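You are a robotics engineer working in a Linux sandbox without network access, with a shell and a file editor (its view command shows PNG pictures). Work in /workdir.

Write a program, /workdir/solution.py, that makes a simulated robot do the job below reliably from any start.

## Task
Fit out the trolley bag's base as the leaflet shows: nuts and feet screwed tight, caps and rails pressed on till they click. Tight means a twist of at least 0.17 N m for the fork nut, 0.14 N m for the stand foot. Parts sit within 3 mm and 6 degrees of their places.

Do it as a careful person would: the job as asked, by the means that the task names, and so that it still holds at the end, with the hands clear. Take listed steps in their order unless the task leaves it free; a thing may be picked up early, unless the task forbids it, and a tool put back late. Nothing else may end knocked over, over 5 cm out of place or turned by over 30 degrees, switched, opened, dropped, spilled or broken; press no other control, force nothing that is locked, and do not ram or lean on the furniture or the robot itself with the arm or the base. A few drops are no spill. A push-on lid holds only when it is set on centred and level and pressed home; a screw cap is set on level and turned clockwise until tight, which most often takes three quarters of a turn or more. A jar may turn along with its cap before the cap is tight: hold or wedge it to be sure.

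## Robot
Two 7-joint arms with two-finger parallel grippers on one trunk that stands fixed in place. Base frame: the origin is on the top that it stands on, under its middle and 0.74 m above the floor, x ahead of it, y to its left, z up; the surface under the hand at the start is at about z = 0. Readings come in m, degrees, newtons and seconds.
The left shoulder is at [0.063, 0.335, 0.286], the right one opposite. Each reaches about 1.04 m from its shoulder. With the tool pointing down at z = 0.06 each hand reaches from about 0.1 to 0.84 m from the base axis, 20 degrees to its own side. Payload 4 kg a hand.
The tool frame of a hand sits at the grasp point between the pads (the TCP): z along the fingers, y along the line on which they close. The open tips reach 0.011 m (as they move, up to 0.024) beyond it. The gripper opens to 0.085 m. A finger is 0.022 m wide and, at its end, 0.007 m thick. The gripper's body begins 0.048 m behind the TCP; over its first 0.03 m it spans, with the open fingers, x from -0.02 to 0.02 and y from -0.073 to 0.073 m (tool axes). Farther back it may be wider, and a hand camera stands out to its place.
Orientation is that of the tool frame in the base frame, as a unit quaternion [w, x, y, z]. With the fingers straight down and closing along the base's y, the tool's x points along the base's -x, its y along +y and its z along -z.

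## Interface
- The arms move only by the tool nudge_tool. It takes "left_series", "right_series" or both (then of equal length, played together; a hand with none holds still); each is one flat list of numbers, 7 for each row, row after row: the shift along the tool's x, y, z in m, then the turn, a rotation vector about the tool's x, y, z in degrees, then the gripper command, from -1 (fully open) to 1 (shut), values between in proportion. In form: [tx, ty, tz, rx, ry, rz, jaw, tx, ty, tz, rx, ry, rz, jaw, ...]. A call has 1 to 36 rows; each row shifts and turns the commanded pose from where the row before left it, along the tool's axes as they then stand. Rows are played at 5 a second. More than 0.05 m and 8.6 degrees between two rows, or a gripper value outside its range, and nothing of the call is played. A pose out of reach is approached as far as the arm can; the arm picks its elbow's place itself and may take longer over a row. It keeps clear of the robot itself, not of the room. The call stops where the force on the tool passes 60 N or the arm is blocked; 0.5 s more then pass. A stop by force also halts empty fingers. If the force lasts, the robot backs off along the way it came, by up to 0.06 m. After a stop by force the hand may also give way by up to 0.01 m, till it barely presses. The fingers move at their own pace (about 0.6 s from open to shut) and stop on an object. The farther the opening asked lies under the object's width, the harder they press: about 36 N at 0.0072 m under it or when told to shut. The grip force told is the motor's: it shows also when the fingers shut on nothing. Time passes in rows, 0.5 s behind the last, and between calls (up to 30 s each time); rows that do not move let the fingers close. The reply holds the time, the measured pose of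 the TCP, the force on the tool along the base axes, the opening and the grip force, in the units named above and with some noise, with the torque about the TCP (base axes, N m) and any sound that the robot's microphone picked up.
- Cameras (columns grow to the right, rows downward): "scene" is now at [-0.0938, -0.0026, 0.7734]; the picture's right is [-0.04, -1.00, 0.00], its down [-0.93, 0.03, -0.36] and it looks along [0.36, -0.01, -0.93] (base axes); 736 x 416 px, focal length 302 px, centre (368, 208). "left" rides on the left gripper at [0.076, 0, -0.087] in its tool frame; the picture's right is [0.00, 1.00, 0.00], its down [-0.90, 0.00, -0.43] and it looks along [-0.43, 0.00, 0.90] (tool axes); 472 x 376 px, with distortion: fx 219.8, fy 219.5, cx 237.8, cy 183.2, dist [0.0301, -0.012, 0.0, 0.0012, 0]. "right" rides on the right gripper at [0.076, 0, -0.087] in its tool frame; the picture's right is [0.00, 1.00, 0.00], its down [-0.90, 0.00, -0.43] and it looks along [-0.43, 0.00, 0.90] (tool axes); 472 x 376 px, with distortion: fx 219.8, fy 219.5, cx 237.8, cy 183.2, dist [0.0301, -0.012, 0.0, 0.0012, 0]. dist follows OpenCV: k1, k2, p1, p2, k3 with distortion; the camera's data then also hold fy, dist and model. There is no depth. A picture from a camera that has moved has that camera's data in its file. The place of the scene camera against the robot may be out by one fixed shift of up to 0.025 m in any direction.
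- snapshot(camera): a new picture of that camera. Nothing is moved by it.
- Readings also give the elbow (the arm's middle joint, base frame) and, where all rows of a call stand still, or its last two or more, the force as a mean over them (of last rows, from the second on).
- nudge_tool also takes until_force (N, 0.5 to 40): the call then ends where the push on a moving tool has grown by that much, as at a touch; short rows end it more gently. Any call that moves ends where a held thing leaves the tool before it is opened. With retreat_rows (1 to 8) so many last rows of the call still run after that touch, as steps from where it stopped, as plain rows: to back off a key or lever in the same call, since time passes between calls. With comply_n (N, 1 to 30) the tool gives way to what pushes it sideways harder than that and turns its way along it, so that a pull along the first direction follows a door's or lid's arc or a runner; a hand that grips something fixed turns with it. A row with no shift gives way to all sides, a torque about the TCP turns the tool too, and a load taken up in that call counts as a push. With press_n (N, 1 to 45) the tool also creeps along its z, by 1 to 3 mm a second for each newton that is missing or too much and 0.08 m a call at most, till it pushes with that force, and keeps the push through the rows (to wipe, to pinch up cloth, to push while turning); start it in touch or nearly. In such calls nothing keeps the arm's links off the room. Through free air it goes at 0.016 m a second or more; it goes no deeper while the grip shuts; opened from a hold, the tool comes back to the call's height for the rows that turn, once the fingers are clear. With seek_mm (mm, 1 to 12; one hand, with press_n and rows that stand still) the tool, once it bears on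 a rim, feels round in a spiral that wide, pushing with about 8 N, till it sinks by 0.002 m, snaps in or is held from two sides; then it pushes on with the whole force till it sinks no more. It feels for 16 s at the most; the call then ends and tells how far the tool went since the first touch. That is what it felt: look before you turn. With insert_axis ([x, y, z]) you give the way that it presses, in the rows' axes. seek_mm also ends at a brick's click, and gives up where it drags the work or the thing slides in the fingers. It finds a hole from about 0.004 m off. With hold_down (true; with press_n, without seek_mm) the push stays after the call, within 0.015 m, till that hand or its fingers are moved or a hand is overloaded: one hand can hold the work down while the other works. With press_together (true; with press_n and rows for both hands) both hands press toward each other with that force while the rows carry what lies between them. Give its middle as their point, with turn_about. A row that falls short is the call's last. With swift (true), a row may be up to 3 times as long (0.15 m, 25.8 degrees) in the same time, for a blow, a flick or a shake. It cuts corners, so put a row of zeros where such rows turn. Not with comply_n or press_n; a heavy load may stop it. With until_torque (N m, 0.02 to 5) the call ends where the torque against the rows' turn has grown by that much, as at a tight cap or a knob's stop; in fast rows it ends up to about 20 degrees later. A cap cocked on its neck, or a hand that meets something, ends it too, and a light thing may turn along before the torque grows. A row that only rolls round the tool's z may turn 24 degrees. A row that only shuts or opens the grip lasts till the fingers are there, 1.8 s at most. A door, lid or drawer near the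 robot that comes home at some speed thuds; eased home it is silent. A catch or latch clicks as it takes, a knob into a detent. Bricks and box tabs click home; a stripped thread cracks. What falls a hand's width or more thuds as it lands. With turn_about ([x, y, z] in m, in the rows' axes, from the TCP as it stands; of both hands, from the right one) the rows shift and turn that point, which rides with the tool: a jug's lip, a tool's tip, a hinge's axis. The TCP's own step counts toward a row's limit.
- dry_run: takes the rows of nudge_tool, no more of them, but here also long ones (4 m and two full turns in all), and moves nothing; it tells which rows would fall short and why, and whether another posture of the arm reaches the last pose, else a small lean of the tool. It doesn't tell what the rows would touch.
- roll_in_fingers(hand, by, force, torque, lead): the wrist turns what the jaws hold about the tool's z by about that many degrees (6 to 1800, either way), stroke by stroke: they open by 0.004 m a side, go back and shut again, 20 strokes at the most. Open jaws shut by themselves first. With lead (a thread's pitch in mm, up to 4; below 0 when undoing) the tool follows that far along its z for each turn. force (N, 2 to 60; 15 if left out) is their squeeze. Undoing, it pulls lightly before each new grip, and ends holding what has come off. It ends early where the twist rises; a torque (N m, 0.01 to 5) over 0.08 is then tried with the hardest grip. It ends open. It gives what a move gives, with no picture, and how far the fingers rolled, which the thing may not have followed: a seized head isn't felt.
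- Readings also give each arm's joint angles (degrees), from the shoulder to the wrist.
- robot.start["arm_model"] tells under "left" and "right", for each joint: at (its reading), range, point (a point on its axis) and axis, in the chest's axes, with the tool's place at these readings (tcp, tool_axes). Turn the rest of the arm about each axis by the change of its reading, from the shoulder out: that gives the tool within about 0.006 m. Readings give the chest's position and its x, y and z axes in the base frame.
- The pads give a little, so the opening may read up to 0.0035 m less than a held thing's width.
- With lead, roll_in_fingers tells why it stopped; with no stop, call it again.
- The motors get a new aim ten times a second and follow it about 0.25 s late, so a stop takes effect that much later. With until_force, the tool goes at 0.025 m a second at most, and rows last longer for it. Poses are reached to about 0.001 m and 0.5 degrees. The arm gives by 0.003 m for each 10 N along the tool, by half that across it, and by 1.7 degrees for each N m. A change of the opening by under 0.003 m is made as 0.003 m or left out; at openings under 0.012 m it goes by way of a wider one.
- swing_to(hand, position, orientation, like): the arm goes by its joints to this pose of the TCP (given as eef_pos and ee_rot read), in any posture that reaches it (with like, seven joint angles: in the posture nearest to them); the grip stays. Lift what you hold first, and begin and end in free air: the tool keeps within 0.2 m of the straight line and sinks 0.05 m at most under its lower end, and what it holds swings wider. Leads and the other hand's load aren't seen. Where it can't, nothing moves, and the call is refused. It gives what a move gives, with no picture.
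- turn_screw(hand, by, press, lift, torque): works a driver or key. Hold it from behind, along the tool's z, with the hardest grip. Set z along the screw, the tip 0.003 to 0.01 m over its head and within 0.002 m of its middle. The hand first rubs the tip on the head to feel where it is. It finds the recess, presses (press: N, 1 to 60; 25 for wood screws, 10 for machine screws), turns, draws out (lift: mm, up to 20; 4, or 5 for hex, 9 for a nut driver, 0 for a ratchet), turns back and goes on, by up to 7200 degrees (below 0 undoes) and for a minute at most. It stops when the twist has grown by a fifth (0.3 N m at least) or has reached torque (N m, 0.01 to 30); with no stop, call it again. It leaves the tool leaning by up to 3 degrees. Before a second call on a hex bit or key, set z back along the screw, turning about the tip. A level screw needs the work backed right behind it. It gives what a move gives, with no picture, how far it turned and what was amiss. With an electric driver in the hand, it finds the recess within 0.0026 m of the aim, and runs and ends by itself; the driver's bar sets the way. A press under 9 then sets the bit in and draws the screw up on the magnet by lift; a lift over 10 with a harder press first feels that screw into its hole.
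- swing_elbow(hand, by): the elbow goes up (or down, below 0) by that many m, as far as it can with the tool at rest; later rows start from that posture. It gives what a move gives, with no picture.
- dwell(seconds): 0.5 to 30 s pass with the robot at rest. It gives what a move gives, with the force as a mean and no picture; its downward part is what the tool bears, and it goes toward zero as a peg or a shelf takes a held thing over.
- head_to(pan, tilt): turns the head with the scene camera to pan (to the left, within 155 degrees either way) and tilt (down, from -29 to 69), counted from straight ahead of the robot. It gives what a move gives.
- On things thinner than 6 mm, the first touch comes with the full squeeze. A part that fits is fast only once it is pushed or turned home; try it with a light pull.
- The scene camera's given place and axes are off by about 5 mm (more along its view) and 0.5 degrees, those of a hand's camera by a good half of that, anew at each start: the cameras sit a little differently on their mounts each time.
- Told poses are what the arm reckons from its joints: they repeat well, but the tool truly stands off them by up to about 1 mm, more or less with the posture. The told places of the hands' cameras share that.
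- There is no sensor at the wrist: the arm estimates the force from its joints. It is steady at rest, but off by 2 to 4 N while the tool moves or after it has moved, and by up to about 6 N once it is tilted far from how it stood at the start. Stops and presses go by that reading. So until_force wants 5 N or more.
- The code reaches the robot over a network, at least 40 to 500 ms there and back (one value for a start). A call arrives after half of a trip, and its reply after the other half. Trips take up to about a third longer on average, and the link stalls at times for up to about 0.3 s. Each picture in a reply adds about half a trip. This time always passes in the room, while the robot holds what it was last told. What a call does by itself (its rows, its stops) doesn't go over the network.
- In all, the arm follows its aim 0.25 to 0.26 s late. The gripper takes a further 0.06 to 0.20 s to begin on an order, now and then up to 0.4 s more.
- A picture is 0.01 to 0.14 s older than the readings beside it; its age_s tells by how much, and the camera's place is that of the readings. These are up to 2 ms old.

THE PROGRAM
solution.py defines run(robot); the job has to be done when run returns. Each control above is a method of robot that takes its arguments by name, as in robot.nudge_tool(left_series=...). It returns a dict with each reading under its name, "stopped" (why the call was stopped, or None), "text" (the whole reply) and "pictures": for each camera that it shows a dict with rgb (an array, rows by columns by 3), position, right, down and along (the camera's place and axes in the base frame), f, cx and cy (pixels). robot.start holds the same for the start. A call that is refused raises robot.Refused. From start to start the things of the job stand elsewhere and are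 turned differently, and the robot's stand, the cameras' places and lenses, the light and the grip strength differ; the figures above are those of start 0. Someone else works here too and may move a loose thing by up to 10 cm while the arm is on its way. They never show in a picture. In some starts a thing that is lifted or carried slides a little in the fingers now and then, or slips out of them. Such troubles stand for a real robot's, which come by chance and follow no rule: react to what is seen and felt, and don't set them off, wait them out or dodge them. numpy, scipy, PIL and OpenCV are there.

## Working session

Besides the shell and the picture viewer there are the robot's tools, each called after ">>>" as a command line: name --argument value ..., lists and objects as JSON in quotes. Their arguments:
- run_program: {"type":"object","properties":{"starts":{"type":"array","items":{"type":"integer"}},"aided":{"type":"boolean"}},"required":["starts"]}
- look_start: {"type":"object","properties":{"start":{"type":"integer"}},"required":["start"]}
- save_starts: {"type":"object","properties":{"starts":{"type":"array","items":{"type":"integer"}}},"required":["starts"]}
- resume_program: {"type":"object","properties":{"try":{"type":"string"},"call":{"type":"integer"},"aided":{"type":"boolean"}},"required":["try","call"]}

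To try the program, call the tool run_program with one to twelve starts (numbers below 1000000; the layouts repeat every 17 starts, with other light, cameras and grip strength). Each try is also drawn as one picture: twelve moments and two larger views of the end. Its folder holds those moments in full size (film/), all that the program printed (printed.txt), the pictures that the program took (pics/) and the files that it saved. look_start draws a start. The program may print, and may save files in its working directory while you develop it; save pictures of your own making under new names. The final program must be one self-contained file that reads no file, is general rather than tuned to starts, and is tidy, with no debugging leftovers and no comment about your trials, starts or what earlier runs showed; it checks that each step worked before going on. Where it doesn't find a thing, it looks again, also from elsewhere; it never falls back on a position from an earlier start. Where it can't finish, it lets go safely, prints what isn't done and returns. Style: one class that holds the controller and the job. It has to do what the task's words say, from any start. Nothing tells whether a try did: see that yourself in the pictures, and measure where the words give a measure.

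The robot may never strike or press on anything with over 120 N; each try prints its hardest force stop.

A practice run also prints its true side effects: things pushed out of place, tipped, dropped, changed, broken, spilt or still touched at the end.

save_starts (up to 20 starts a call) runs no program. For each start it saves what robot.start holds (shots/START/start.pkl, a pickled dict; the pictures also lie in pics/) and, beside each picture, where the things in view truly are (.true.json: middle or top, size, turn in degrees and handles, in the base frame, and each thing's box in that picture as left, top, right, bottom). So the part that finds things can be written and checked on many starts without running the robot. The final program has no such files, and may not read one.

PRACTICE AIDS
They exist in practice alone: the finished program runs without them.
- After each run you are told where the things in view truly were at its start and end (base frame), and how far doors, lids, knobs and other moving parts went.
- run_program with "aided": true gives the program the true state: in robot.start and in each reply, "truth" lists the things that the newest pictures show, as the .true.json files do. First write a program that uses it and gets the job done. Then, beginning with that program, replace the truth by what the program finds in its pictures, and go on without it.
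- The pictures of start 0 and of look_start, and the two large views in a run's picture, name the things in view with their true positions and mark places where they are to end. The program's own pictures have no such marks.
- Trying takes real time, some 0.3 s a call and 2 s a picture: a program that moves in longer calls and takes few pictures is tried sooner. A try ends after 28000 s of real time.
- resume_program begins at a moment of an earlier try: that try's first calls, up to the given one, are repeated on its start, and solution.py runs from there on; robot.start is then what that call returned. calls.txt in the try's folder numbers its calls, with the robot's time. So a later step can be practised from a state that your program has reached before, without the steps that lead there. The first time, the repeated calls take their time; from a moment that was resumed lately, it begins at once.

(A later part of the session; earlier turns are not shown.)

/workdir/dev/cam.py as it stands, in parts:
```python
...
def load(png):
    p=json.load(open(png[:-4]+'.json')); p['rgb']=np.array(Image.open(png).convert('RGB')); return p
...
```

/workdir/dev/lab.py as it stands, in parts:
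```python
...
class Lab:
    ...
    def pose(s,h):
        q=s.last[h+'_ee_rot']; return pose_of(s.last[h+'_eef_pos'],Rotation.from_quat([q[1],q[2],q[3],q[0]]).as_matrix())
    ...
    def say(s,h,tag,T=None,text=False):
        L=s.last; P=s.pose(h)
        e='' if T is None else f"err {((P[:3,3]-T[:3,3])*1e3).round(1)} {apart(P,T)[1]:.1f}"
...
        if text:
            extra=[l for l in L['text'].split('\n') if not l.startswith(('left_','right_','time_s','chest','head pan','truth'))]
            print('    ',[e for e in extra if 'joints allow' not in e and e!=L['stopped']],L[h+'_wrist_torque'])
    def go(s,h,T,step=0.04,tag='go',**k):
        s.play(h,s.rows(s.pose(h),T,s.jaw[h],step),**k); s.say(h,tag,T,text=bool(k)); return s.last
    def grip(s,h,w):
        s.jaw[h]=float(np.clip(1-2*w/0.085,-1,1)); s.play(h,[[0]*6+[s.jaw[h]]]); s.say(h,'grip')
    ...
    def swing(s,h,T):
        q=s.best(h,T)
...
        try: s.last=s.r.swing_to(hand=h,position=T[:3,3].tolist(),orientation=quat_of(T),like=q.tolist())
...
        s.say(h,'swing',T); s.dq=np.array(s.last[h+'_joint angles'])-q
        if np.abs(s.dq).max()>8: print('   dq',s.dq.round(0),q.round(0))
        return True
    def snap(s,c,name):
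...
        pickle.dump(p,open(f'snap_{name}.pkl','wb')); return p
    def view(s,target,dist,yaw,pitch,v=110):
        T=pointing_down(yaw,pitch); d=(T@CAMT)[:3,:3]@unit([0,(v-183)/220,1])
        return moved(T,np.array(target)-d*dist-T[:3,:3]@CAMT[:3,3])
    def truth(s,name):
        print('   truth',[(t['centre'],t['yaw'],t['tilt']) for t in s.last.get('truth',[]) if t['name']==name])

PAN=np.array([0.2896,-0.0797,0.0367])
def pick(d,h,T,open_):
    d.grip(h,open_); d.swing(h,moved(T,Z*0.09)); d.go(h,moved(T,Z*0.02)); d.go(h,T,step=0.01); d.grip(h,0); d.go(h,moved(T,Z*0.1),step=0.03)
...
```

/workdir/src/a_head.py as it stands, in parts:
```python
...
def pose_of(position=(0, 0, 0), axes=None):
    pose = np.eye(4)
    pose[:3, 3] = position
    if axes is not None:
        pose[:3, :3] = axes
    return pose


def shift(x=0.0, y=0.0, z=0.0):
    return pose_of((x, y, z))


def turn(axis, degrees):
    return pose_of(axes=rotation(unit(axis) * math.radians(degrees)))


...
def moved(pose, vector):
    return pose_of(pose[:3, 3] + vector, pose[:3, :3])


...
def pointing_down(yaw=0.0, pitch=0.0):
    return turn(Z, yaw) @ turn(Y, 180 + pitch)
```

```bash
cd /workdir && cat src/c_vision.py src/d_arm.py dev/armconst.py dev/lab.py
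```

```text
# ---------------------------------------------------------------- cameras and model fitting

def project(view, points):
    local = (np.asarray(points, float).reshape(-1, 3) - view.pose[:3, 3]) @ view.pose[:3, :3]
    x, y = (local[:, :2] / np.maximum(local[:, 2:], 1e-3)).clip(-1.9, 1.9).T
    k1, k2, p1, p2, _ = view.dist
    r2 = x * x + y * y
    gain = 1 + k1 * r2 + k2 * np.minimum(r2, 2.5) ** 2
    return np.c_[x * gain + 2 * p1 * x * y + p2 * (r2 + 2 * x * x),
                 y * gain + 2 * p2 * x * y + p1 * (r2 + 2 * y * y)] * view.focal + view.centre


def rays_through(view, pixels):
    matrix = np.array([[view.focal[0], 0, view.centre[0]], [0, view.focal[1], view.centre[1]], [0, 0, 1]])
    flat = cv2.undistortPoints(np.array(pixels, float).reshape(-1, 1, 2), matrix, view.dist).reshape(-1, 2)
    return np.c_[flat, np.ones(len(flat))] @ view.pose[:3, :3].T


def on_level(view, pixels, height):
    rays = rays_through(view, pixels)
    return view.pose[:3, 3] + rays * (height - view.pose[2, 3]) / np.minimum(rays[:, 2:], -1e-3)


def in_frame(view, pixels, border=3):
    return ((pixels >= border) & (pixels < np.array(view.image.shape[1::-1]) - border)).all(-1)


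def sample(image, pixels):
    pixels = np.asarray(pixels, np.float32)
    if not len(pixels):
        return np.zeros(pixels.shape[:-1] + image.shape[2:], image.dtype)
    flat = pixels.reshape(len(pixels), -1, 2)
    values = cv2.remap(image, flat[..., 0], flat[..., 1], cv2.INTER_LINEAR, borderMode=cv2.BORDER_REPLICATE)
    return values.reshape(pixels.shape[:-1] + image.shape[2:])


def seen_edges(shape, pose, view, others=()):
    """The shape's edge points that this view shows, each with its pixel and its normal in the picture."""
    eye = carry(inverse(pose), view.pose[:3, 3])
    rays = shape.points - eye
    front1, front2 = (rays * shape.face1).sum(1) < 0, (rays * shape.face2).sum(1) < 0
    index = np.flatnonzero((front1 != front2) | (front1 & shape.sharp))
    rays, limb = rays[index], (front1 != front2)[index]
    across = unit(np.cross(rays, shape.tangents[index]))
    across *= np.where((across * (shape.face1 + shape.face2)[index]).sum(1) < 0, -1, 1)[:, None]
    depth = np.linalg.norm(rays, axis=1)
    keep = first_hit(shape, eye, rays + across * 0.05 * MM) > 1 - 0.6 * MM / depth
    outline = limb & np.isinf(first_hit(shape, eye, rays + across * (depth * 1.5 / view.focal[0])[:, None]))
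    world = carry(pose, shape.points[index])
    pixels = project(view, world)
    along = project(view, world + shape.tangents[index] @ pose[:3, :3].T * 0.1 * MM) - pixels
    scale = np.linalg.norm(along, axis=1) + 1e-9
    normals = np.c_[-along[:, 1], along[:, 0]] / scale[:, None]
    outward = project(view, world + across @ pose[:3, :3].T * 0.1 * MM) - pixels
    normals *= np.where((normals * outward).sum(1) < 0, -1, 1)[:, None]
    keep &= in_frame(view, pixels) & ((world - view.pose[:3, 3]) @ view.pose[:3, 2] > 0.02)
    if view.blind is not None and keep.any():
        keep &= sample(view.blind, pixels) == 0
    for other, other_pose in others:
        if keep.any():
            back = inverse(other_pose)
            other_eye = carry(back, view.pose[:3, 3])
            keep[keep] = first_hit(other, other_eye, carry(back, world[keep]) - other_eye) > 1 - 0.6 * MM / depth[keep]
    weights = np.minimum(shape.lengths[index] * scale / (0.1 * MM), 4.0) / 2
    return Bag(points=shape.points[index][keep], pixels=pixels[keep], normals=normals[keep], outline=outline[keep],
               weights=weights[keep])


def seek_edges(view, edges, reach):
    """For each edge point, how far along its normal the picture's edge lies, and how clear it is (0 to 1)."""
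    steps = np.arange(-reach - 2, reach + 2.01, 0.5)
    line = edges.pixels[:, None] + edges.normals[:, None] * steps[:, None]
    side = edges.normals[:, None, ::-1] * (-0.7, 0.7)
    profile = sum(sample(view.image, line + side * k) for k in (-1, 0, 1)) / 3
    slope = np.linalg.norm(profile[:, 4:] + profile[:, 3:-1] - profile[:, 1:-3] - profile[:, :-4], axis=2) / 3
    inner = slope[:, 1:-1]
    places = steps[3:-3]
    merit = np.where((inner >= slope[:, :-2]) & (inner > slope[:, 2:]), inner / (inner + 10), 0)
    if view.matter is not None:
        matter = sample(view.matter, line)
        drop = matter[:, :-6] - matter[:, 6:]
        merit *= np.where(edges.outline[:, None], np.clip(0.45 + 0.8 * drop, 0.1, 1), 1)
    best = (merit * np.exp(-0.5 * (places / reach) ** 2)).argmax(1)
    row = np.arange(len(best))
    before, peak, after = slope[row, best], slope[row, best + 1], slope[row, best + 2]
    offsets = places[best] + 0.25 * np.clip((after - before) / (2 * peak - before - after + 1e-6), -1, 1)
    return offsets, np.where(merit[row, best] > 0, np.clip((peak - 2.5) / 6, 0, 1), 0)


# ---------------------------------------------------------------- the arms

def make_arm(model, chest):
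    """The arm's joint axes with all joints at zero, in the base frame."""
    undo, axes, points = pose_of(chest), [], []
    for at, point, axis in zip(model["at"], np.array(model["point"]), np.array(model["axis"])):
        axes.append(undo[:3, :3] @ unit(axis))
        points.append(carry(undo, point))
        undo = undo @ pose_of(point) @ turn(axis, -at) @ pose_of(-point)
    axes, points = np.array(axes), np.array(points)
    tool = undo @ pose_of(model["tcp"], np.array(model["tool_axes"]).T)
    return Bag(axes=axes, points=points, tool=tool, signs=np.sign(axes.sum(1)), limits=np.array(model["range"]),
               shoulder=np.r_[points[0, :2], points[1, 2]], upper=points[3, 2] - points[1, 2],
               fore=points[5, 2] - points[3, 2], wrist=tool[2, 3] - points[5, 2])


def forward(arm, joints):
    """The tool's pose, and the shoulder, elbow and wrist, at these joint angles."""
    pose, places = np.eye(4), []
    for angle, point, axis in zip(np.radians(joints), arm.points, arm.axes):
        places.append(pose[:3, :3] @ point + pose[:3, 3])
        spin = rotation(axis * angle)
        pose = pose @ pose_of(point - spin @ point, spin)
    return pose @ arm.tool, np.array(places)[1::2]


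def postures(arm, tool, swivels):
    """Joint angles and elbow places that reach the pose, with the elbow swung from straight up by each angle."""
    line = tool[:3, 3] - arm.wrist * tool[:3, 2] - arm.shoulder
    span = np.linalg.norm(line)
    if not 0.2 < span < arm.upper + arm.fore - 0.01:
        return np.zeros((0, 7)), np.zeros((0, 3))
    along = (span ** 2 + arm.upper ** 2 - arm.fore ** 2) / (2 * span)
    side = unit(np.cross(line, Z) + 1e-9)
    swivels = np.radians(swivels)[:, None]
    upper = line / span * along + math.sqrt(arm.upper ** 2 - along ** 2) * (
        np.cos(swivels) * np.cross(side, line / span) + np.sin(swivels) * side)
    found = []
    for lean in (1, -1):
        q1 = np.arctan2(lean * upper[:, 1], lean * upper[:, 0])
        q2 = lean * np.arccos(upper[:, 2] / arm.upper)
        frame = Rotation.from_euler("ZY", np.c_[q1, q2])
        fore = frame.inv().apply(line - upper)
        q3, q4 = np.arctan2(fore[:, 1], fore[:, 0]), np.arccos(fore[:, 2] / arm.fore)
        rest = (frame * Rotation.from_euler("ZY", np.c_[q3, q4])).inv().as_matrix() @ tool[:3, :3] @ arm.tool[:3, :3].T
        for bend in (1, -1):
            found.append(np.c_[q1, q2, q3, q4, np.arctan2(bend * rest[:, 1, 2], bend * rest[:, 0, 2]),
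                               bend * np.arccos(rest[:, 2, 2].clip(-1, 1)),
                               np.arctan2(bend * rest[:, 2, 1], -bend * rest[:, 2, 0])])
    return np.degrees(np.vstack(found)) * arm.signs, np.tile(arm.shoulder + upper, (4, 1))


ARM0={'arm_model': {'left': {'at': [28.46, 41.58, -15.16, 50.87, 10.01, 88.57, 139.86], 'range': [[-175.0, 175.0], [-126.0, 126.0], [-175.0, 175.0], [2.0, 145.0], [-175.0, 175.0], [-117.0, 117.0], [-175.0, 175.0]], 'point': [[0.06, 0.33, -0.1283], [0.0626, 0.3347, 0.0], [0.1884, 0.2738, 0.1574], [0.3071, 0.2024, 0.3159], [0.4623, 0.0632, 0.3118], [0.5431, -0.0052, 0.3091], [0.543, -0.0054, 0.1417]], 'axis': [[0.0, 0.0, -1.0], [0.4766, 0.8791, 0.0], [0.5835, -0.3163, 0.748], [0.632, 0.7553, -0.1736], [0.7639, -0.6449, -0.0249], [0.6451, 0.7641, 0.0001], [0.0001, 0.0001, -1.0]], 'slides': [False, False, False, False, False, False, False], 'tcp': [0.543, -0.0053, -0.0004], 'tool_axes': [[-1.0, 0.0005, -0.0001], [0.0005, 1.0, 0.0001], [0.0001, 0.0001, -1.0]]}, 'right': {'at': [53.19, 22.59, 93.38, 97.97, -22.7, 83.99, -137.02], 'range': [[-175.0, 175.0], [-126.0, 126.0], [-175.0, 175.0], [2.0, 145.0], [-175.0, 175.0], [-117.0, 117.0], [-175.0, 175.0]], 'point': [[0.06, -0.33, -0.1283], [0.0643, -0.3332, 0.0], [0.1178, -0.2723, 0.1943], [0.1701, -0.2031, 0.3861], [0.3255, -0.34, 0.3616], [0.4027, -0.4117, 0.3504], [0.4027, -0.4114, 0.183]], 'axis': [[0.0, 0.0, 1.0], [-0.8007, 0.5991, 0.0], [-0.2302, -0.3076, -0.9233], [0.5994, 0.7026, -0.3835], [-0.7274, 0.6781, 0.1055], [0.6819, 0.7315, 0.0002], [0.0005, -0.0007, 1.0]], 'slides': [False, False, False, False, False, False, False], 'tcp': [0.4026, -0.4113, 0.0409], 'tool_axes': [[-1.0, 0.0002, 0.0005], [0.0002, 1.0, 0.0007], [-0.0005, 0.0007, -1.0]]}}, 'chest position': [0.0003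, -0.0, 0.2857]}
import pickle
def quat_of(T):
    x,y,z,w=Rotation.from_matrix(T[:3,:3]).as_quat(); return [float(w),float(x),float(y),float(z)]
CAMT=pose_of([0.076,0,-0.087],np.array([[0,1,0],[-0.9028,0,-0.4301],[-0.4301,0,0.9028]]).T)
np.set_printoptions(precision=4,suppress=True,linewidth=170)
class Lab:
    def __init__(s,robot,arms=None):
        s.r=robot; s.last=robot.start; s.jaw={h:1-2*min(0.085,s.last[h+'_gripper_width'])/0.085 if s.last[h+'_gripper_force']<3 else 1 for h in HANDS}
        st=ARM0 if 'arm_model' not in robot.start else robot.start
        s.arm={h:make_arm(st['arm_model'][h],st['chest position']) for h in HANDS}
    def pose(s,h):
        q=s.last[h+'_ee_rot']; return pose_of(s.last[h+'_eef_pos'],Rotation.from_quat([q[1],q[2],q[3],q[0]]).as_matrix())
    def rows(s,T0,T,jaw,step=0.04,ang=8.0):
        rv=rotation_vector(inverse(T0)@T); d=T[:3,3]-T0[:3,3]
        n=max(1,int(math.ceil(max(np.linalg.norm(d)/step,np.degrees(np.linalg.norm(rv))/ang))))
        return [list((T0[:3,:3]@rotation(rv*k/n)).T@d/n)+list(np.degrees(rv)/n)+[jaw] for k in range(n)]
    def play(s,h,rows,**k):
        for i in range(0,len(rows),36):
            s.last=s.r.nudge_tool(**{h+'_series':[float(x) for r in rows[i:i+36] for x in r]},**k)
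            if s.last['stopped']: break
        return s.last
    def say(s,h,tag,T=None,text=False):
        L=s.last; P=s.pose(h)
        e='' if T is None else f"err {((P[:3,3]-T[:3,3])*1e3).round(1)} {apart(P,T)[1]:.1f}"
        if tag!='go' or text or max(map(abs,L[h+'_force']))>5: print(tag,h[0],f"t{L['time_s']}",(P[:3,3]*1e3).round(1),e,'F',L[h+'_force'],'w',L[h+'_gripper_width'],L[h+'_gripper_force'],(L['stopped'] or '')[:75])
        if text:
            extra=[l for l in L['text'].split('\n') if not l.startswith(('left_','right_','time_s','chest','head pan','truth'))]
            print('    ',[e for e in extra if 'joints allow' not in e and e!=L['stopped']],L[h+'_wrist_torque'])
    def go(s,h,T,step=0.04,tag='go',**k):
        s.play(h,s.rows(s.pose(h),T,s.jaw[h],step),**k); s.say(h,tag,T,text=bool(k)); return s.last
    def grip(s,h,w):
        s.jaw[h]=float(np.clip(1-2*w/0.085,-1,1)); s.play(h,[[0]*6+[s.jaw[h]]]); s.say(h,'grip')
    def best(s,h,T):
        a=s.arm[h]; sw=np.arange(-60,61,10.); Q,E=postures(a,T,sw)
        if not len(Q): return None
        m=np.minimum(Q-a.limits[:,0],a.limits[:,1]-Q).min(1)
        cost=np.tile(np.abs(sw),4)/30+(Q[:,1]<0)*2+(Q[:,5]<0)*1+np.maximum(0,20-m)/4
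        k=cost.argmin(); return Q[k] if m[k]>1 else None
    def swing(s,h,T):
        q=s.best(h,T)
        if q is None: raise RuntimeError('no posture')
        try: s.last=s.r.swing_to(hand=h,position=T[:3,3].tolist(),orientation=quat_of(T),like=q.tolist())
        except s.r.Refused as e: print('refused',e); raise
        s.say(h,'swing',T); s.dq=np.array(s.last[h+'_joint angles'])-q
        if np.abs(s.dq).max()>8: print('   dq',s.dq.round(0),q.round(0))
        return True
    def snap(s,c,name):
        r=s.r.snapshot(camera=c); p=r['pictures'][c]; s.last={**s.last,**r}
        p['readings']={k:v for k,v in s.last.items() if k not in('pictures','text')}
        pickle.dump(p,open(f'snap_{name}.pkl','wb')); return p
    def view(s,target,dist,yaw,pitch,v=110):
        T=pointing_down(yaw,pitch); d=(T@CAMT)[:3,:3]@unit([0,(v-183)/220,1])
        return moved(T,np.array(target)-d*dist-T[:3,:3]@CAMT[:3,3])
    def truth(s,name):
        print('   truth',[(t['centre'],t['yaw'],t['tilt']) for t in s.last.get('truth',[]) if t['name']==name])

PAN=np.array([0.2896,-0.0797,0.0367])
def pick(d,h,T,open_):
    d.grip(h,open_); d.swing(h,moved(T,Z*0.09)); d.go(h,moved(T,Z*0.02)); d.go(h,T,step=0.01); d.grip(h,0); d.go(h,moved(T,Z*0.1),step=0.03)
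def J(w): return float(np.clip(1-2*w/0.085,-1,1))
```

```bash
cd /workdir && cat dev/vis.py ms.py tab.py mk.sh
```

```text
import sys,pickle,glob,json,os
src=''.join(open(f).read() for f in sorted(glob.glob('/workdir/src/[a-e]_*.py')))
exec(compile(src,'core','exec'))
from PIL import Image
from scipy.optimize import least_squares
np.set_printoptions(precision=3,suppress=True,linewidth=170)
def mkview(p,delta=None):
    R=np.array([p['right'],p['down'],p['along']],float).T
    u,_,vt=np.linalg.svd(R)
    told=pose_of(p['position'],u@vt)
    v=Bag(told=told,pose=told if delta is None else told@twisted(np.eye(4),delta),focal=np.array([p['f'],p.get('fy',p['f'])]),centre=np.array([p['cx'],p['cy']]),dist=np.array(p.get('dist',[0]*5),float),rgb=p['rgb'],image=p['rgb'].astype(np.float32),matter=None,blind=None)
    return v
def snap(r,n,delta=None,fingers=True):
    v=mkview(pickle.load(open(f'/workdir/runs/{r}/snap_{n}.pkl','rb')),delta)
    if fingers:
        v.blind=np.zeros(v.rgb.shape[:2],np.uint8); v.blind[210:,:175]=255; v.blind[210:,310:]=255; v.blind[310:]=255
    return v
def overlay(v,items,scale=4,pad=12,size=None,gamma=0.7,others=()):
    E=[seen_edges(s,p,v,others) for s,p in items]
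    allp=np.vstack([project(v,carry(p,s.corners)) for s,p in items])
    lo=np.maximum(allp.min(0)-pad,0).astype(int); hi=np.minimum(allp.max(0)+pad,v.rgb.shape[1::-1]).astype(int)
    if size: scale=size/max(hi-lo)
    crop=(255*(v.rgb[lo[1]:hi[1],lo[0]:hi[0]]/255.)**gamma).astype(np.uint8)
    im=cv2.resize(crop,None,fx=scale,fy=scale,interpolation=cv2.INTER_CUBIC)
    for e in E:
        for q,o in zip(e.pixels,e.outline):
            a=(q-lo+0.5)*scale-0.5
            cv2.circle(im,tuple(np.round(a).astype(int)),1,(0,255,0) if o else (0,255,255),-1)
    return im
def tile(ims,cols,out='/workdir/v/a.png'):
    w=max(i.shape[1] for i in ims);h=max(i.shape[0] for i in ims)
    M=np.zeros((h*((len(ims)+cols-1)//cols),w*cols,3),np.uint8)
    for k,i in enumerate(ims): M[(k//cols)*h:(k//cols)*h+i.shape[0],(k%cols)*w:(k%cols)*w+i.shape[1]]=i
    Image.fromarray(M).save(out)
def bundle(build,x0,views,scales,reaches=(6,4,3,2,2),prior=None,verbose=True):
    """build(x)->(shape,pose(s),delta). Generic least squares with rebuilt shapes: matches by nearest model edge."""
    from scipy.spatial import cKDTree
    x=np.array(x0,float); scales=np.array(scales,float)
    def setv(delta):
        if delta is not None:
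            for v in views: v.pose=v.told@twisted(np.eye(4),delta)
    for reach in reaches:
        sh,po,de=build(x); setv(de); obs=[]
        pos=po if isinstance(po,list) else [po]*len(views)
        for v,p in zip(views,pos):
            e=seen_edges(sh,p,v); off,w=seek_edges(v,e,reach); obs.append((e,off,w*e.weights))
        J=[]
        for k in range(len(x)):
            xx=x.copy(); xx[k]+=scales[k]*0.02
            s2,p2,d2=build(xx); setv(d2); col=[]
            p2s=p2 if isinstance(p2,list) else [p2]*len(views)
            tree=cKDTree(s2.points) if s2 is not sh else None
            for v,p,(e,off,w) in zip(views,p2s,obs):
                P=e.points
                if tree is not None:
                    i=tree.query(P)[1]; Q=s2.points[i]; t=s2.tangents[i]
                    d=Q-P; d-=t*(d*t).sum(1)[:,None]; d[np.linalg.norm(d,axis=1)>scales[k]*0.02*0.004]=0; P=P+d
                col.append(((project(v,carry(p,P))-e.pixels)*e.normals).sum(1)/0.02)
            J.append(np.concatenate(col))
        J=np.array(J).T; r=np.concatenate([o[1] for o in obs]); w=np.concatenate([o[2] for o in obs])
        dx=np.zeros(len(x))
        for it in range(8):
            res=r-J@dx; ww=w/(1+(res/(0.2*reach))**2)**2
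            A=J.T@(J*ww[:,None])/0.3**2+np.eye(len(x))*0.3; dx=np.linalg.solve(A,J.T@(ww*r)/0.3**2-0.3*(x-x0)/scales)
        x+=dx*scales
        res=r-J@dx
    if verbose: print('rms',np.sqrt((ww*res**2).sum()/ww.sum()).round(3),'inl',((np.abs(res)<0.7)*w).sum()/w.sum(),'n',len(r))
    setv(build(x)[2])
    return x,np.sqrt(np.diag(np.linalg.inv(A)))*scales
D0L=np.r_[np.array([-2.348,2.17,6.916])*MM,np.radians([-0.275,0.384,-0.317])]
import functools
def measure(make,dims,pose0,views,dof='xyr',reaches=(6,4,3,2,2,1.5),freecam=False,show=None,size=520,cols=3):
    names=list(dims); mk=functools.lru_cache(4)(lambda d:make(**dict(zip(names,d))))
    def build(x):
        return mk(tuple(x[12:])),twisted(pose0,np.r_[x[:3]*MM,np.radians(x[3:6])]),(np.r_[x[6:9]*MM,np.radians(x[9:12])] if freecam else None)
    sc=[3,3,3 if 'z' in dof else .7]+([2,2] if 't' in dof else [.02,.02])+[2]+[4,4,4,.4,.4,.4]+[1.5]*len(names)
    x,sd=bundle(build,np.r_[np.zeros(12),list(dims.values())],views,sc,reaches=reaches)
    print(x[:12]); print({n:round(float(a),2) for n,a in zip(names,x[12:])})
    sh,po,_=build(x)
    tile([overlay(v,[(sh,po)],size=size) for v in (show or views)],cols)
    return x,sh,po
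@functools.lru_cache(1)
def panshapes():
    body=make_shape([rounded_box(95,140,16,[(0,-28),(0,-3),(0.9,-0.9),(3,0)])],spacing=4); body.sharp[:]=False
    keep=body.points[:,2]>-0.006
    for k in 'points tangents face1 face2 sharp lengths'.split(): setattr(body,k,getattr(body,k)[keep])
    P=[lathe([(3,0),(3,h-0.8),(2.2,h)],x,y*s,16) for s in (1,-1) for x,y,h in [(-66,108,11),(-66,48,14),(-2,42,7.3),(68,42,7.3),(6,108,21)]]
    return body,make_shape(P)
def calib(views,c=(0.29,-0.08)):
    body,studs=panshapes()
    for v in views:
        a=v.image; v.matter=cv2.GaussianBlur(((a[...,0]>1.6*a[...,1])&(a[...,2]>0.9*a[...,1])).astype(np.float32),(0,0),0.7)
    b=lambda sh:lambda x:(sh,shift(c[0]+x[6]*MM,c[1]+x[7]*MM,0.037+x[9]*MM)@turn(Z,x[8]),np.r_[x[:3]*MM,np.radians(x[3:6])])
    x,sd=bundle(b(body),np.zeros(10),views,[3,3,3,.5,.5,.5,1,1,.3,2],reaches=(20,12,6,3,2)); print(x)
    for v in views: v.matter=1-v.matter
    x,sd=bundle(b(studs),x,views,[3,3,3,.5,.5,.5,1,1,.3,2],reaches=(3,2,2)); print(x,sd)
    return np.r_[x[:3]*MM,np.radians(x[3:6])]
import sys,pickle,numpy as np
from PIL import Image
# ms.py run cols scale rowsmax names...
run=sys.argv[1];cols=int(sys.argv[2]);sc=float(sys.argv[3]);H=int(sys.argv[4]);names=sys.argv[5:]
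w,h=int(472*sc),int(H*sc)
M=Image.new('RGB',(w*cols,h*((len(names)+cols-1)//cols)))
for k,n in enumerate(names):
    p=pickle.load(open(f'runs/{run}/snap_{n}.pkl','rb'))
    a=(255*(p['rgb'][:H]/255.)**0.7).astype(np.uint8)
    M.paste(Image.fromarray(a).resize((w,h),Image.LANCZOS),((k%cols)*w,(k//cols)*h))
M.save('v/a.png')
import json,pickle
for s in range(17):
    th={}
    for c in ['scene','left','right']:
        for t in json.load(open(f'shots/{s}/pics/000_{c}.true.json'))['things']:
            th[(t['name'],tuple(t['centre']))]=t
    st=pickle.load(open(f'shots/{s}/start.pkl','rb'))
    print('---',s,st['head pan, tilt'],st['left_eef_pos'],st['right_eef_pos'],st['chest position'], st['pictures']['scene']['f'], st['pictures']['left']['f'])
    for k in sorted(th):
        t=th[k]; print('  ',t['name'],t['centre'],t['yaw'],t['tilt'], t['size'] if s==0 else '', {a:b for a,b in t.items() if a not in('name','centre','size','yaw','tilt','foot_top_z','box')} or '')
#!/bin/sh
cat src/[a-e]_*.py dev/armconst.py dev/lab.py dev/$1.py > solution.py
```

```bash
cd /workdir && python3 - <<'E'
import json,pickle
for s in range(17):
    th={}
    for c in ['scene','left','right']:
        for t in json.load(open(f'shots/{s}/pics/000_{c}.true.json'))['things']:
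            th[(t['name'],tuple(t['centre']))]=t
    if s==0:
        for k in sorted(th): print(th[k])
    names=sorted(set(k[0] for k in th))
    pan=[k[1] for k in th if 'pan' in k[0]][0]
    print(s,'pan',[round(x,2) for x in pan[:2]],' '.join(f"{k[0].split()[-1][:4] if 'handle cap' not in k[0] else 'hcap'}({k[1][0]*100:.0f},{k[1][1]*100:.0f}{',T%d'%th[k]['tilt'] if th[k]['tilt']>2 else ''})" for k in sorted(th) if not any(w in k[0] for w in('pan','wheel','axle','roll','leaflet','cloth','jig','board','cradle'))))
E
cat dev/e3.py dev/e5.py dev/e7.py | head -120
```

```text
{'name': 'axle cap', 'centre': [0.267, -0.39, 0.026], 'size': [0.018, 0.018, 0.016], 'yaw': 0.0, 'tilt': 90, 'foot_top_z': [0.015, 0.036], 'box': [245, 26, 257, 41]}
{'name': 'axle cap', 'centre': [0.267, 0.23, 0.026], 'size': [0.018, 0.018, 0.016], 'yaw': 180.0, 'tilt': 90, 'foot_top_z': [0.015, 0.036]}
{'name': 'axle pin', 'centre': [0.32, 0.208, 0.027], 'size': [0.016, 0.016, 0.063], 'yaw': -180.0, 'tilt': 90, 'foot_top_z': [0.018, 0.036]}
{'name': 'axle pin', 'centre': [0.321, -0.367, 0.027], 'size': [0.016, 0.016, 0.063], 'yaw': 0.0, 'tilt': 90, 'foot_top_z': [0.018, 0.036], 'box': [244, 69, 286, 80]}
{'name': 'fork nut', 'centre': [0.061, 0.093, 0.008], 'size': [0.025, 0.025, 0.016], 'yaw': 124.0, 'tilt': 0, 'foot_top_z': [0.0, 0.016]}
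{'name': 'grab handle', 'centre': [0.442, -0.302, 0.026], 'size': [0.12, 0.022, 0.034], 'yaw': 163.0, 'tilt': 0, 'foot_top_z': [0.009, 0.043], 'box': [279, 114, 315, 177]}
{'name': 'handle cap', 'centre': [0.187, 0.1, 0.016], 'size': [0.017, 0.017, 0.014], 'yaw': 127.0, 'tilt': 0, 'foot_top_z': [0.009, 0.023]}
{'name': 'handle cap', 'centre': [0.227, -0.356, 0.016], 'size': [0.017, 0.017, 0.014], 'yaw': -14.0, 'tilt': 0, 'foot_top_z': [0.009, 0.023], 'box': [269, -9, 283, 10]}
{'name': 'skid rail', 'centre': [0.349, 0.311, 0.016], 'size': [0.018, 0.092, 0.017], 'yaw': -23.0, 'tilt': 9, 'foot_top_z': [0.0, 0.032]}
{'name': 'skid rail', 'centre': [0.392, 0.21, 0.018], 'size': [0.018, 0.092, 0.017], 'yaw': 79.0, 'tilt': 0, 'foot_top_z': [0.009, 0.026]}
{'name': 'stand foot', 'centre': [0.06, 0.215, 0.031], 'size': [0.034, 0.034, 0.062], 'yaw': -76.0, 'tilt': 0, 'foot_top_z': [0.0, 0.062]}
{'name': 'stand foot', 'centre': [0.235, -0.288, 0.04], 'size': [0.034, 0.034, 0.062], 'yaw': -95.0, 'tilt': 0, 'foot_top_z': [0.009, 0.071], 'box': [309, -13, 350, 23]}
{'name': 'trolley wheel', 'centre': [0.455, -0.245, 0.037], 'size': [0.056, 0.056, 0.021], 'yaw': -29.0, 'tilt': 90, 'foot_top_z': [0.009, 0.065], 'box': [320, 142, 342, 173]}
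{'name': 'trolley wheel', 'centre': [0.455, 0.085, 0.037], 'size': [0.056, 0.056, 0.021], 'yaw': -29.0, 'tilt': 90, 'foot_top_z': [0.009, 0.065]}
{'name': 'wheel fork', 'centre': [0.341, -0.495, 0.024], 'size': [0.038, 0.094, 0.048], 'yaw': -87.0, 'tilt': 0, 'foot_top_z': [0.0, 0.048], 'box': [170, 56, 203, 118]}
{'name': 'wheel fork', 'centre': [0.461, 0.282, 0.033], 'size': [0.038, 0.094, 0.048], 'yaw': 100.0, 'tilt': 0, 'foot_top_z': [0.009, 0.057]}
def run(robot):
    d=Lab(robot)
    c=np.array([0.29,-0.08,0.04])
    d.swing('left',shift(0.35,0.3,0.25)@pointing_down(90))
    for k,(y,pi,dist) in enumerate([(-10,0,0.22),(-90,15,0.2),(-170,-20,0.22),(-260,0,0.2)]):
        d.swing('right',d.view(c,dist,y,pi)); d.snap('right',f'cal{k}')
    for nm,T,vs in [('foot',[0.235,-0.288,0.035],[(0,0,0.16),(170,-25,0.17),(-60,-10,0.15)])]:
        for k,(y,pi,dist) in enumerate(vs):
            V=d.view(T,dist,y,pi); V[2,3]=max(V[2,3],0.11)
            if d.swing('right',V): d.snap('right',f'{nm}{k}')
    d.swing('right',shift(0.35,-0.3,0.25)@pointing_down(-90))
    for nm,T,vs in [('pin',[0.32,0.208,0.027],[(0,0,0.13),(90,0,0.12),(-60,-20,0.14)]),('ac',[0.267,0.23,0.026],[(0,15,0.11),(-80,-25,0.14)]),('hc',[0.187,0.1,0.016],[(-45,-30,0.13),(30,0,0.12)]),('nut',[0.061,0.093,0.008],[(-80,-30,0.13),(-45,0,0.12)]),('rail',[0.392,0.21,0.018],[(-11,10,0.13),(-101,-30,0.14),(-11,-30,0.14),(79,0,0.13)]),('wh',[0.455,0.085,0.037],[(0,15,0.13),(-90,-35,0.15),(90,-25,0.15)])]:
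        for k,(y,pi,dist) in enumerate(vs):
            V=d.view(T,dist,y,pi); V[2,3]=max(V[2,3],0.085)
            if d.swing('left',moved(V,Z*0.07)):
                d.go('left',V); d.snap('left',f'{nm}{k}'); d.go('left',moved(V,Z*0.07))
    d.swing('left',shift(0.36,0.05,0.15)@pointing_down(0))
    d.swing('right',d.view([0.34,0.05,0.22],0.26,90,-64.5,v=130)); d.snap('right','hand0')
    d.swing('left',shift(0.34,0.05,0.15)@pointing_down(-90+180)); d.snap('right','hand1')
    d.grip('left',0.03); d.snap('right','hand2'); d.snap('left','own30')
    d.grip('left',0.0); d.snap('right','hand3'); d.snap('left','own0')
import time
PAN=np.array([0.2896,-0.0797,0.0367])
def pick(d,h,T,w,open_):
    d.grip(h,open_); d.swing(h,moved(T,Z*0.09)); d.go(h,moved(T,Z*0.02)); d.go(h,T,step=0.01); d.grip(h,0); d.go(h,moved(T,Z*0.1),step=0.03)
def J(w): return float(np.clip(1-2*w/0.085,-1,1))
def run(robot):
    d=Lab(robot); h='left'
    F=shift(0.4606,0.2821,0.0082)@turn(Z,190.3); G=shift(0.023,0,0.043)@pointing_down(0)
    pick(d,h,F@G,0.038,0.06)
    F=pose_of(PAN+[0.039,0.108,0]); T=F@G
    d.swing(h,moved(T,Z*0.07)); d.go(h,moved(T,Z*0.027),step=0.02)
    d.go(h,moved(T,-Z*0.004),step=0.005,until_force=6)
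    d.grip(h,0.06); d.go(h,moved(T,Z*0.08))
    N=shift(0.0606,0.0933,-0.0008); G=shift(0,0,0.0265)@pointing_down(-45)
    pick(d,h,N@G,0.025,0.05)
    N=pose_of(PAN+[0.006,0.108,0.005]); G=shift(0,0,0.0265)@pointing_down(-80); T=N@G
    d.swing(h,moved(T,Z*0.08)); d.go(h,moved(T,Z*0.022),step=0.02)
    d.go(h,moved(T,-Z*0.002),step=0.004,until_force=6)
    print(d.last['left_joint angles'],d.last["left joints allow a turn about the tool's z of"])
    for k in range(10):
        n=13
        d.play(h,[[0,0,24/360*0.001,0,0,24,d.jaw[h]]]*n,until_torque=0.25); d.say(h,'fwd',text=True); print(d.last['left_joint angles'])
        if d.last['stopped']: break
        d.jaw[h]=J(0.034); d.play(h,[[0]*6+[d.jaw[h]]]+[[0,0,0,0,0,-24,d.jaw[h]]]*n+[[0]*6+[1]]); d.jaw[h]=1; d.say(h,'back')
    d.snap(h,'nut_t'); d.truth('fork nut')
    d.last=robot.dwell(seconds=0.5); d.say(h,'dwell',text=True)
    d.last=robot.roll_in_fingers(hand=h,by=120,force=15,torque=0.25,lead=1.0); d.say(h,'roll',text=True)
    d.snap(h,'nut_t2'); d.truth('fork nut')
def run(robot):
    d=Lab(robot); h='left'
    AX=PAN+[0.062,0.108,0.035]
    T=pose_of(AX+[0,-0.019-0.0125,0.020-0.0018])@pointing_down(90)
    d.go(h,moved(T,[0,-0.016,0]),step=0.003)
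    for k in range(4):
        d.go(h,moved(T,[0,-0.009+k*0.002,0]),step=0.002,until_force=8); d.snap(h,f'cap{k}'); d.truth('axle pin'); d.truth('axle cap')
    d.grip(h,0.03); d.go(h,moved(d.pose(h),Z*0.07)); d.snap(h,'cap_done');d.truth('axle pin'); d.truth('axle cap')
    d.grip(h,0.085)
    T=pose_of(AX+[0,-0.002,0.010])@pointing_down(0)
    d.go(h,moved(T,Z*0.07)); d.snap(h,'sq_hover'); d.go(h,T,step=0.005,until_force=6)
    for w in (0.078,0.074,0.070,0.066,0.062):
        d.grip(h,w); d.say(h,'sq',text=True); d.snap(h,f'sq{int(w*1000)}'); d.truth('axle pin'); d.truth('axle cap')
    d.grip(h,0.085); d.go(h,moved(T,Z*0.07)); d.snap(h,'sq_done'); d.truth('axle pin'); d.truth('axle cap'); d.truth('trolley wheel')Traceback (most recent call last):
  File "<stdin>", line 10, in <module>
IndexError: list index out of range
```

View /workdir/start0/pics/000_scene.png

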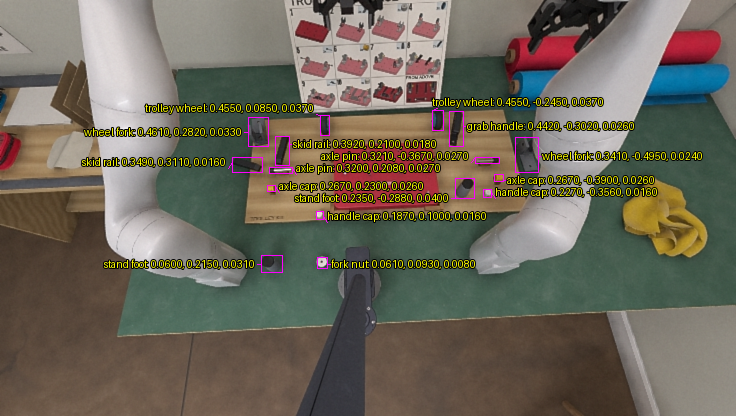

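```bash
cd /workdir && cat > lay.py <<'E'
import json,pickle
SH={'fork nut':'nut','grab handle':'hand','handle cap':'hcap','skid rail':'rail','stand foot':'foot','wheel fork':'fork'}
for s in range(17):
    th={}
    for c in ['scene','left','right']:
        for t in json.load(open(f'shots/{s}/pics/000_{c}.true.json'))['things']:
            th[(t['name'],tuple(t['centre']))]=t
    w=[k[1] for k in th if 'wheel' in k[0] and 'fork' not in k[0]]
    print(s,'wheels',[(round(a[0]*100),round(a[1]*100)) for a in w],' '.join(f"{SH[k[0]]}({k[1][0]*100:.0f},{k[1][1]*100:.0f}{',T%d'%th[k]['tilt'] if th[k]['tilt']>2 else ''})" for k in sorted(th) if k[0] in SH), set(k[0] for k in th if k[0] not in SH)-{'axle cap','axle pin','trolley wheel'} or '')
E
python3 lay.py; ls runs/011_start0 runs/011_start0/* | head -60; cat runs/011_start0/calls.txt | tail -5
```

```text
0 wheels [(46, 8), (46, -24)] nut(6,9) hand(44,-30) hcap(19,10) hcap(23,-36) rail(35,31,T9) rail(39,21) foot(6,22) foot(24,-29) fork(34,-50) fork(46,28) 
1 wheels [(46, 8), (46, -24)] nut(13,21) nut(22,-42) hand(38,-43) hcap(28,15) rail(36,19) rail(37,31,T14) foot(7,-21) foot(24,9) fork(44,16) fork(47,-44) 
2 wheels [(46, 8), (46, -24)] nut(6,9) nut(22,-42) hand(37,-46,T8) hcap(12,18) rail(40,29) rail(40,23) foot(23,-32) foot(30,36,T93) fork(44,16) fork(47,-35) 
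3 wheels [(46, 38), (46, 6)] nut(13,-14) nut(24,47) hand(37,-1) hcap(19,-5) rail(42,60) rail(52,60,T90) foot(18,4) fork(34,-24) fork(46,48) {'trolley pan'}
4 wheels [(40, 34), (40, 0)] nut(1,-12) nut(1,40) hand(32,-23,T11) hcap(6,-14) hcap(20,41) rail(38,55) rail(44,54) foot(21,-9) fork(36,44) fork(44,-13) 
5 wheels [(46, 18), (46, -14)] nut(10,-25) nut(17,40,T44) hand(29,-39,T7) hcap(29,20) rail(38,35) rail(51,39,T10) foot(12,-11) foot(14,23) fork(47,-31) fork(49,30) 
6 wheels [(46, 18), (46, -14)] nut(16,-29,T90) nut(28,39) hand(44,-33) hcap(20,29) rail(44,32) rail(48,38) foot(8,18) foot(12,-10) fork(44,26) fork(45,-23) 
7 wheels [(46, 18), (46, -14)] nut(19,-43) nut(22,36) hand(43,-24) hcap(18,32) rail(31,40,T11) rail(39,40) foot(5,20) foot(11,-12) fork(32,-44) fork(44,26) 
8 wheels [(46, 28), (46, -4)] nut(13,-21) nut(15,30) hand(38,-27,T7) hcap(23,51,T90) rail(40,49) rail(44,42) foot(13,37,T93) foot(25,-8) fork(44,36) fork(46,-12) 
9 wheels [(46, 18), (46, -14)] nut(12,-25) nut(24,21) hand(41,-38,T8) hcap(13,19) rail(39,38) rail(40,31) foot(12,-14) foot(18,22) fork(44,26) fork(44,-23) 
10 wheels [(46, 18), (46, -14)] nut(20,-34) nut(29,39) hand(47,-38,T7) hcap(16,28,T86) rail(35,41,T10) rail(42,32) foot(19,36) foot(26,-24) fork(31,24) fork(44,-22) 
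11 wheels [(40, 24), (40, -10)] nut(16,-38) nut(20,44) hand(44,-24) hcap(22,23) rail(44,45) rail(45,37) foot(-0,42) foot(2,-13) fork(32,-32,T15) fork(33,47,T8) 
12 wheels [(40, 24), (40, -10)] nut(2,41) nut(10,-20) hand(38,-22) hcap(16,-29) rail(39,36) rail(46,45,T11) foot(15,-14) foot(21,44) fork(33,-34,T18) fork(39,30) 
13 wheels [(46, 8), (46, -24)] nut(22,-41) nut(24,15) hand(41,-34) hcap(22,28) rail(34,32,T90) rail(44,22) foot(8,8) foot(27,-29) fork(40,16) fork(41,-48,T8) 
14 wheels [(46, 38), (46, 6)] nut(12,-10) nut(26,57) hand(39,-12) hcap(19,-14) rail(44,60) rail(44,52) foot(24,45) foot(27,1) fork(44,46) fork(48,-4) 
15 wheels [(40, 24), (40, -10)] nut(8,24) nut(13,-20) hand(40,-28) hcap(1,-22) rail(30,45,T11) rail(40,40) foot(18,30) foot(22,-18) fork(35,-21) fork(39,30) 
16 wheels [(40, 24), (40, -10)] nut(11,-26,T90) hand(39,-33,T6) hcap(6,-26) hcap(11,25,T86) rail(31,34) rail(39,42) foot(14,-12) foot(20,33) fork(33,-17) fork(45,34) 
runs/011_start0/calls.txt
runs/011_start0/film.png
runs/011_start0/printed.txt
runs/011_start0/snap_cap0.pkl
runs/011_start0/snap_cap1.pkl
runs/011_start0/snap_cap2.pkl
runs/011_start0/snap_cap3.pkl
runs/011_start0/snap_cap_done.pkl
runs/011_start0/snap_sq62.pkl
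runs/011_start0/snap_sq66.pkl
runs/011_start0/snap_sq70.pkl
runs/011_start0/snap_sq74.pkl
runs/011_start0/snap_sq78.pkl
runs/011_start0/snap_sq_done.pkl
runs/011_start0/snap_sq_hover.pkl
runs/011_start0/solution.py

runs/011_start0:
calls.txt
film
film.png
pics
printed.txt
snap_cap0.pkl
snap_cap1.pkl
snap_cap2.pkl
snap_cap3.pkl
snap_cap_done.pkl
snap_sq62.pkl
snap_sq66.pkl
snap_sq70.pkl
snap_sq74.pkl
snap_sq78.pkl
snap_sq_done.pkl
snap_sq_hover.pkl
solution.py

runs/011_start0/film:
00_143s.png
01_151s.png
02_160s.png
03_160s.png
04_169s.png
05_179s.png
06_189s.png
07_199s.png
08_211s.png
09_211s.png
10_223s.png
11_225s.png

runs/011_start0/pics:
100_left.json
100_left.png
102_left.json
102_left.png
105_left.json
105_left.png
107_left.json
107_left.png
98 222.6 s nudge_tool
99 222.7 s snapshot
100 223.8 s nudge_tool
101 224.8 s nudge_tool
102 224.9 s snapshot
```

```bash
cd /workdir && cat > dev/e8.py <<'E'
def run(robot):
    d=Lab(robot); h='left'
    # rail
    R=shift(0.392,0.21,0.009)@turn(Z,79+90-180); G=shift(0,0,0.026)@pointing_down(0)
    pick(d,h,R@G,0.04); d.snap(h,'rail_held'); d.truth('skid rail')
    R=pose_of(PAN+[0.033,0.042,0]); T=R@G
    d.swing(h,moved(T,Z*0.07)); d.go(h,moved(T,Z*0.012),step=0.02); d.snap(h,'rail_hover'); d.truth('skid rail')
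    d.go(h,moved(T,-Z*0.004),step=0.003,until_force=6); d.snap(h,'rail_touch'); d.truth('skid rail')
    for f in (8,8,8,8):
        d.go(h,moved(d.pose(h),-Z*0.008),step=0.002,until_force=f); d.snap(h,'rail_p'); d.truth('skid rail')
        if 'heard' in d.last['text']: break
    d.grip(h,0.04); d.go(h,moved(d.pose(h),Z*0.06)); d.snap(h,'rail_done'); d.truth('skid rail')
    d.swing(h,shift(0.35,0.3,0.25)@pointing_down(0))
    h='right'
    # handle
    Hd=shift(0.442,-0.302,0.009)@turn(Z,163-180); G=shift(0,0,0.040)@pointing_down(0)
    d.swing(h,d.view([0.442,-0.302,0.03],0.15,70,-30)); d.snap(h,'handle0')
    d.swing(h,d.view([0.442,-0.302,0.03],0.15,70,-10)); d.snap(h,'handle1')
    pick(d,h,Hd@G,0.045); d.snap(h,'handle_held'); d.truth('grab handle')
    Hd=pose_of(PAN+[-0.066,0,0])@turn(Z,90); T=Hd@G
    d.swing(h,moved(T,Z*0.07)); d.go(h,moved(T,Z*0.018),step=0.02); d.snap(h,'handle_hover'); d.truth('grab handle')
    d.go(h,moved(T,-Z*0.004),step=0.003,until_force=6); d.snap(h,'handle_touch'); d.truth('grab handle')
    d.grip(h,0.04); d.go(h,moved(d.pose(h),Z*0.06)); d.snap(h,'handle_done'); d.truth('grab handle')
    # handle cap
    C=shift(0.227,-0.356,0.009); G=shift(0,0,0.026)@pointing_down(0)
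    pick(d,h,C@G,0.035); d.snap(h,'hc_held'); d.truth('handle cap')
    C=pose_of(PAN+[-0.066,-0.048,0.005]); G=shift(0,0,0.026)@pointing_down(90); T=C@G
    d.swing(h,moved(T,Z*0.07)); d.go(h,moved(T,Z*0.014),step=0.02); d.snap(h,'hc_hover'); d.truth('handle cap')
    d.go(h,moved(T,-Z*0.004),step=0.003,until_force=6); d.snap(h,'hc_touch'); d.truth('handle cap')
    for f in (8,8,8,8):
        d.go(h,moved(d.pose(h),-Z*0.008),step=0.002,until_force=f); d.snap(h,'hc_p'); d.truth('handle cap')
        if 'heard' in d.last['text']: break
    d.grip(h,0.03); d.go(h,moved(d.pose(h),Z*0.06)); d.snap(h,'hc_done'); d.truth('handle cap')
    # foot
    F=shift(0.235,-0.288,0.009); G=shift(0,0,0.052)@pointing_down(0)
    pick(d,h,F@G,0.055); d.snap(h,'foot_held'); d.truth('stand foot')
    F=pose_of(PAN+[-0.066,-0.108,0]); G=shift(0,0,0.052)@pointing_down(100); T=F@G
    d.swing(h,moved(T,Z*0.07)); d.go(h,moved(T,Z*0.016),step=0.02); d.snap(h,'foot_hover'); d.truth('stand foot')
    d.go(h,moved(T,-Z*0.004),step=0.003,until_force=6); d.snap(h,'foot_touch'); d.truth('stand foot')
    print(d.last['right_joint angles'],d.last.get("right joints allow a turn about the tool's z of"))
    d.last=robot.roll_in_fingers(hand=h,by=720,force=15,torque=0.2,lead=1.0); d.say(h,'roll',text=True); d.snap(h,'foot_r'); d.truth('stand foot')
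E
./mk.sh e8
```

```text
(no output)
```

>>> run_program --starts '[0]' --aided true

```text
start 0: the program crashed; ended at 83 s after 44 calls; force stops 0; side effects: none; picture: runs/012_start0/film.png
truly, at the start (base frame, m): grab handle middle [0.442, -0.302, 0.026], turned 163.0 degrees; wheel fork middle [0.461, 0.282, 0.033], turned 100.0 degrees; trolley wheel middle [0.455, 0.085, 0.037], turned -29.0 degrees; axle pin middle [0.32, 0.208, 0.027], turned -180.0 degrees; wheel fork middle [0.341, -0.495, 0.024], turned -87.0 degrees; trolley wheel middle [0.455, -0.245, 0.037], turned -29.0 degrees; axle pin middle [0.321, -0.367, 0.027], turned 0.0 degrees; fork nut middle [0.061, 0.093, 0.008], turned 124.0 degrees; axle cap middle [0.267, 0.23, 0.026], turned 180.0 degrees; skid rail middle [0.392, 0.21, 0.018], turned 79.0 degrees; stand foot middle [0.06, 0.215, 0.031], turned -76.0 degrees; handle cap middle [0.187, 0.1, 0.016], turned 127.0 degrees; axle cap middle [0.267, -0.39, 0.026], turned 0.0 degrees; skid rail middle [0.349, 0.311, 0.016], turned -23.0 degrees; stand foot middle [0.235, -0.288, 0.04], turned -95.0 degrees; handle cap middle [0.227, -0.356, 0.016], turned -14.0 degrees
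truly, at the end (base frame, m): grab handle middle [0.224, -0.079, 0.054], turned -90.0 degrees; wheel fork middle [0.461, 0.282, 0.033], turned 100.0 degrees; trolley wheel middle [0.455, 0.085, 0.037], turned -12.0 degrees; axle pin middle [0.32, 0.208, 0.027], turned -180.0 degrees; wheel fork middle [0.341, -0.495, 0.024], turned -87.0 degrees; trolley wheel middle [0.455, -0.245, 0.037], turned -12.0 degrees; axle pin middle [0.321, -0.367, 0.027], turned 0.0 degrees; fork nut middle [0.061, 0.093, 0.008], turned 124.0 degrees; axle cap middle [0.267, 0.23, 0.026], turned 180.0 degrees; skid rail middle [0.323, -0.038, 0.047], turned 90.0 degrees; stand foot middle [0.06, 0.215, 0.031], turned -76.0 degrees; handle cap middle [0.187, 0.1, 0.016], turned 127.0 degrees; axle cap middle [0.267, -0.39, 0.026], turned 0.0 degrees; skid rail middle [0.349, 0.311, 0.016], turned -23.0 degrees; stand foot middle [0.235, -0.288, 0.04], turned -95.0 degrees; handle cap middle [0.227, -0.356, 0.016], turned -14.0 degrees
ow 4 (left hand): the force on the tool changed by as much as w
     [] [0.17, -0.02, -0.06]
   truth [([0.323, -0.038, 0.047], 90.0, 0), ([0.349, 0.311, 0.016], -23.0, 9)]
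go l t23.3 [322.4 -38.1  65.6] err [ 0.1 -0.1  8. ] 0.0 F [-1.1, 0.4, -0.3] w 0.0178 35.9 stopped in row 4 (left hand): the force on the tool changed by as much as w
     [] [0.12, -0.07, -0.03]
   truth [([0.323, -0.038, 0.047], 90.0, 0), ([0.349, 0.311, 0.016], -23.0, 9)]
grip l t24.7 [322.4 -38.1  65.5]  F [-0.8, 0.4, -1.2] w 0.0399 0.1 
   truth [([0.323, -0.038, 0.047], 90.0, 0), ([0.349, 0.311, 0.016], -23.0, 9)]
swing l t32.0 [350.  299.9 249.7] err [ 0.  -0.1 -0.3] 0.2 F [-0.1, -0.9, -0.1] w 0.0399 0.1 
swing r t37.3 [ 448.3 -284.4  112. ] err [-0.1 -0.1 -0.3] 0.2 F [-0.8, -0.2, -0.5] w 0.0851 0.1 
swing r t40.8 [ 457.4 -259.2  100.7] err [-0.3 -0.2 -0.2] 0.2 F [1.1, -1.4, 1.6] w 0.0851 0.0 
grip r t42.3 [ 457.2 -259.3  100.5]  F [1.0, -1.4, 1.6] w 0.0451 0.1 
swing r t55.3 [ 441.9 -302.1  139. ] err [-0.1 -0.1  0. ] 0.1 F [1.9, 0.0, 3.9] w 0.0451 0.0 
grip r t58.8 [ 441.8 -302.5   48.4]  F [-0.9, -1.5, 2.4] w 0.0196 36.2 
   truth [([0.443, -0.302, 0.127], 163.0, 0)]
swing r t75.9 [223.7 -79.9 146.7] err [ 0.1 -0.2  0. ] 0.1 F [0.9, 1.4, -0.4] w 0.0196 35.6 
   truth [([0.223, -0.08, 0.072], -90.0, 0)]
go r t79.8 [223.9 -79.5  76.3] err [0.3 0.2 3.6] 0.3 F [-0.7, -0.7, 2.9] w 0.0196 36.0 stopped in row 8 (right hand): the force on the tool changed by as much as 
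     [] [-0.01, 0.12, 0.07]
   truth [([0.224, -0.079, 0.054], -90.0, 0)]
grip r t81.1 [223.9 -79.5  76.3]  F [-0.6, -0.5, 2.5] w 0.0403 0.0 
   truth [([0.224, -0.079, 0.054], -90.0, 0)]
grip r t83.4 [223.5 -79.1 136.5]  F [0.8, -0.3, 1.3] w 0.0357 0.1 
Traceback (most recent call last):
  File "solution.py", line 394, in run
    pick(d,h,C@G,0.035); d.snap(h,'hc_held'); d.truth('handle cap')
    ~~~~^^^^^^^^^^^^^^^
  File "solution.py", line 367, in pick
    d.grip(h,open_); d.swing(h,moved(T,Z*0.09)); d.go(h,moved(T,Z*0.02)); d.go(h,T,step=0.01); d.grip(h,0); d.go(h,moved(T,Z*0.1),step=0.03)
                     ~~~~~~~^^^^^^^^^^^^^^^^^^^
  File "solution.py", line 349, in swing
    if q is None: raise RuntimeError('no posture')
                  ^^^^^^^^^^^^^^^^^^^^^^^^^^^^^^^^
RuntimeError: no posture
```

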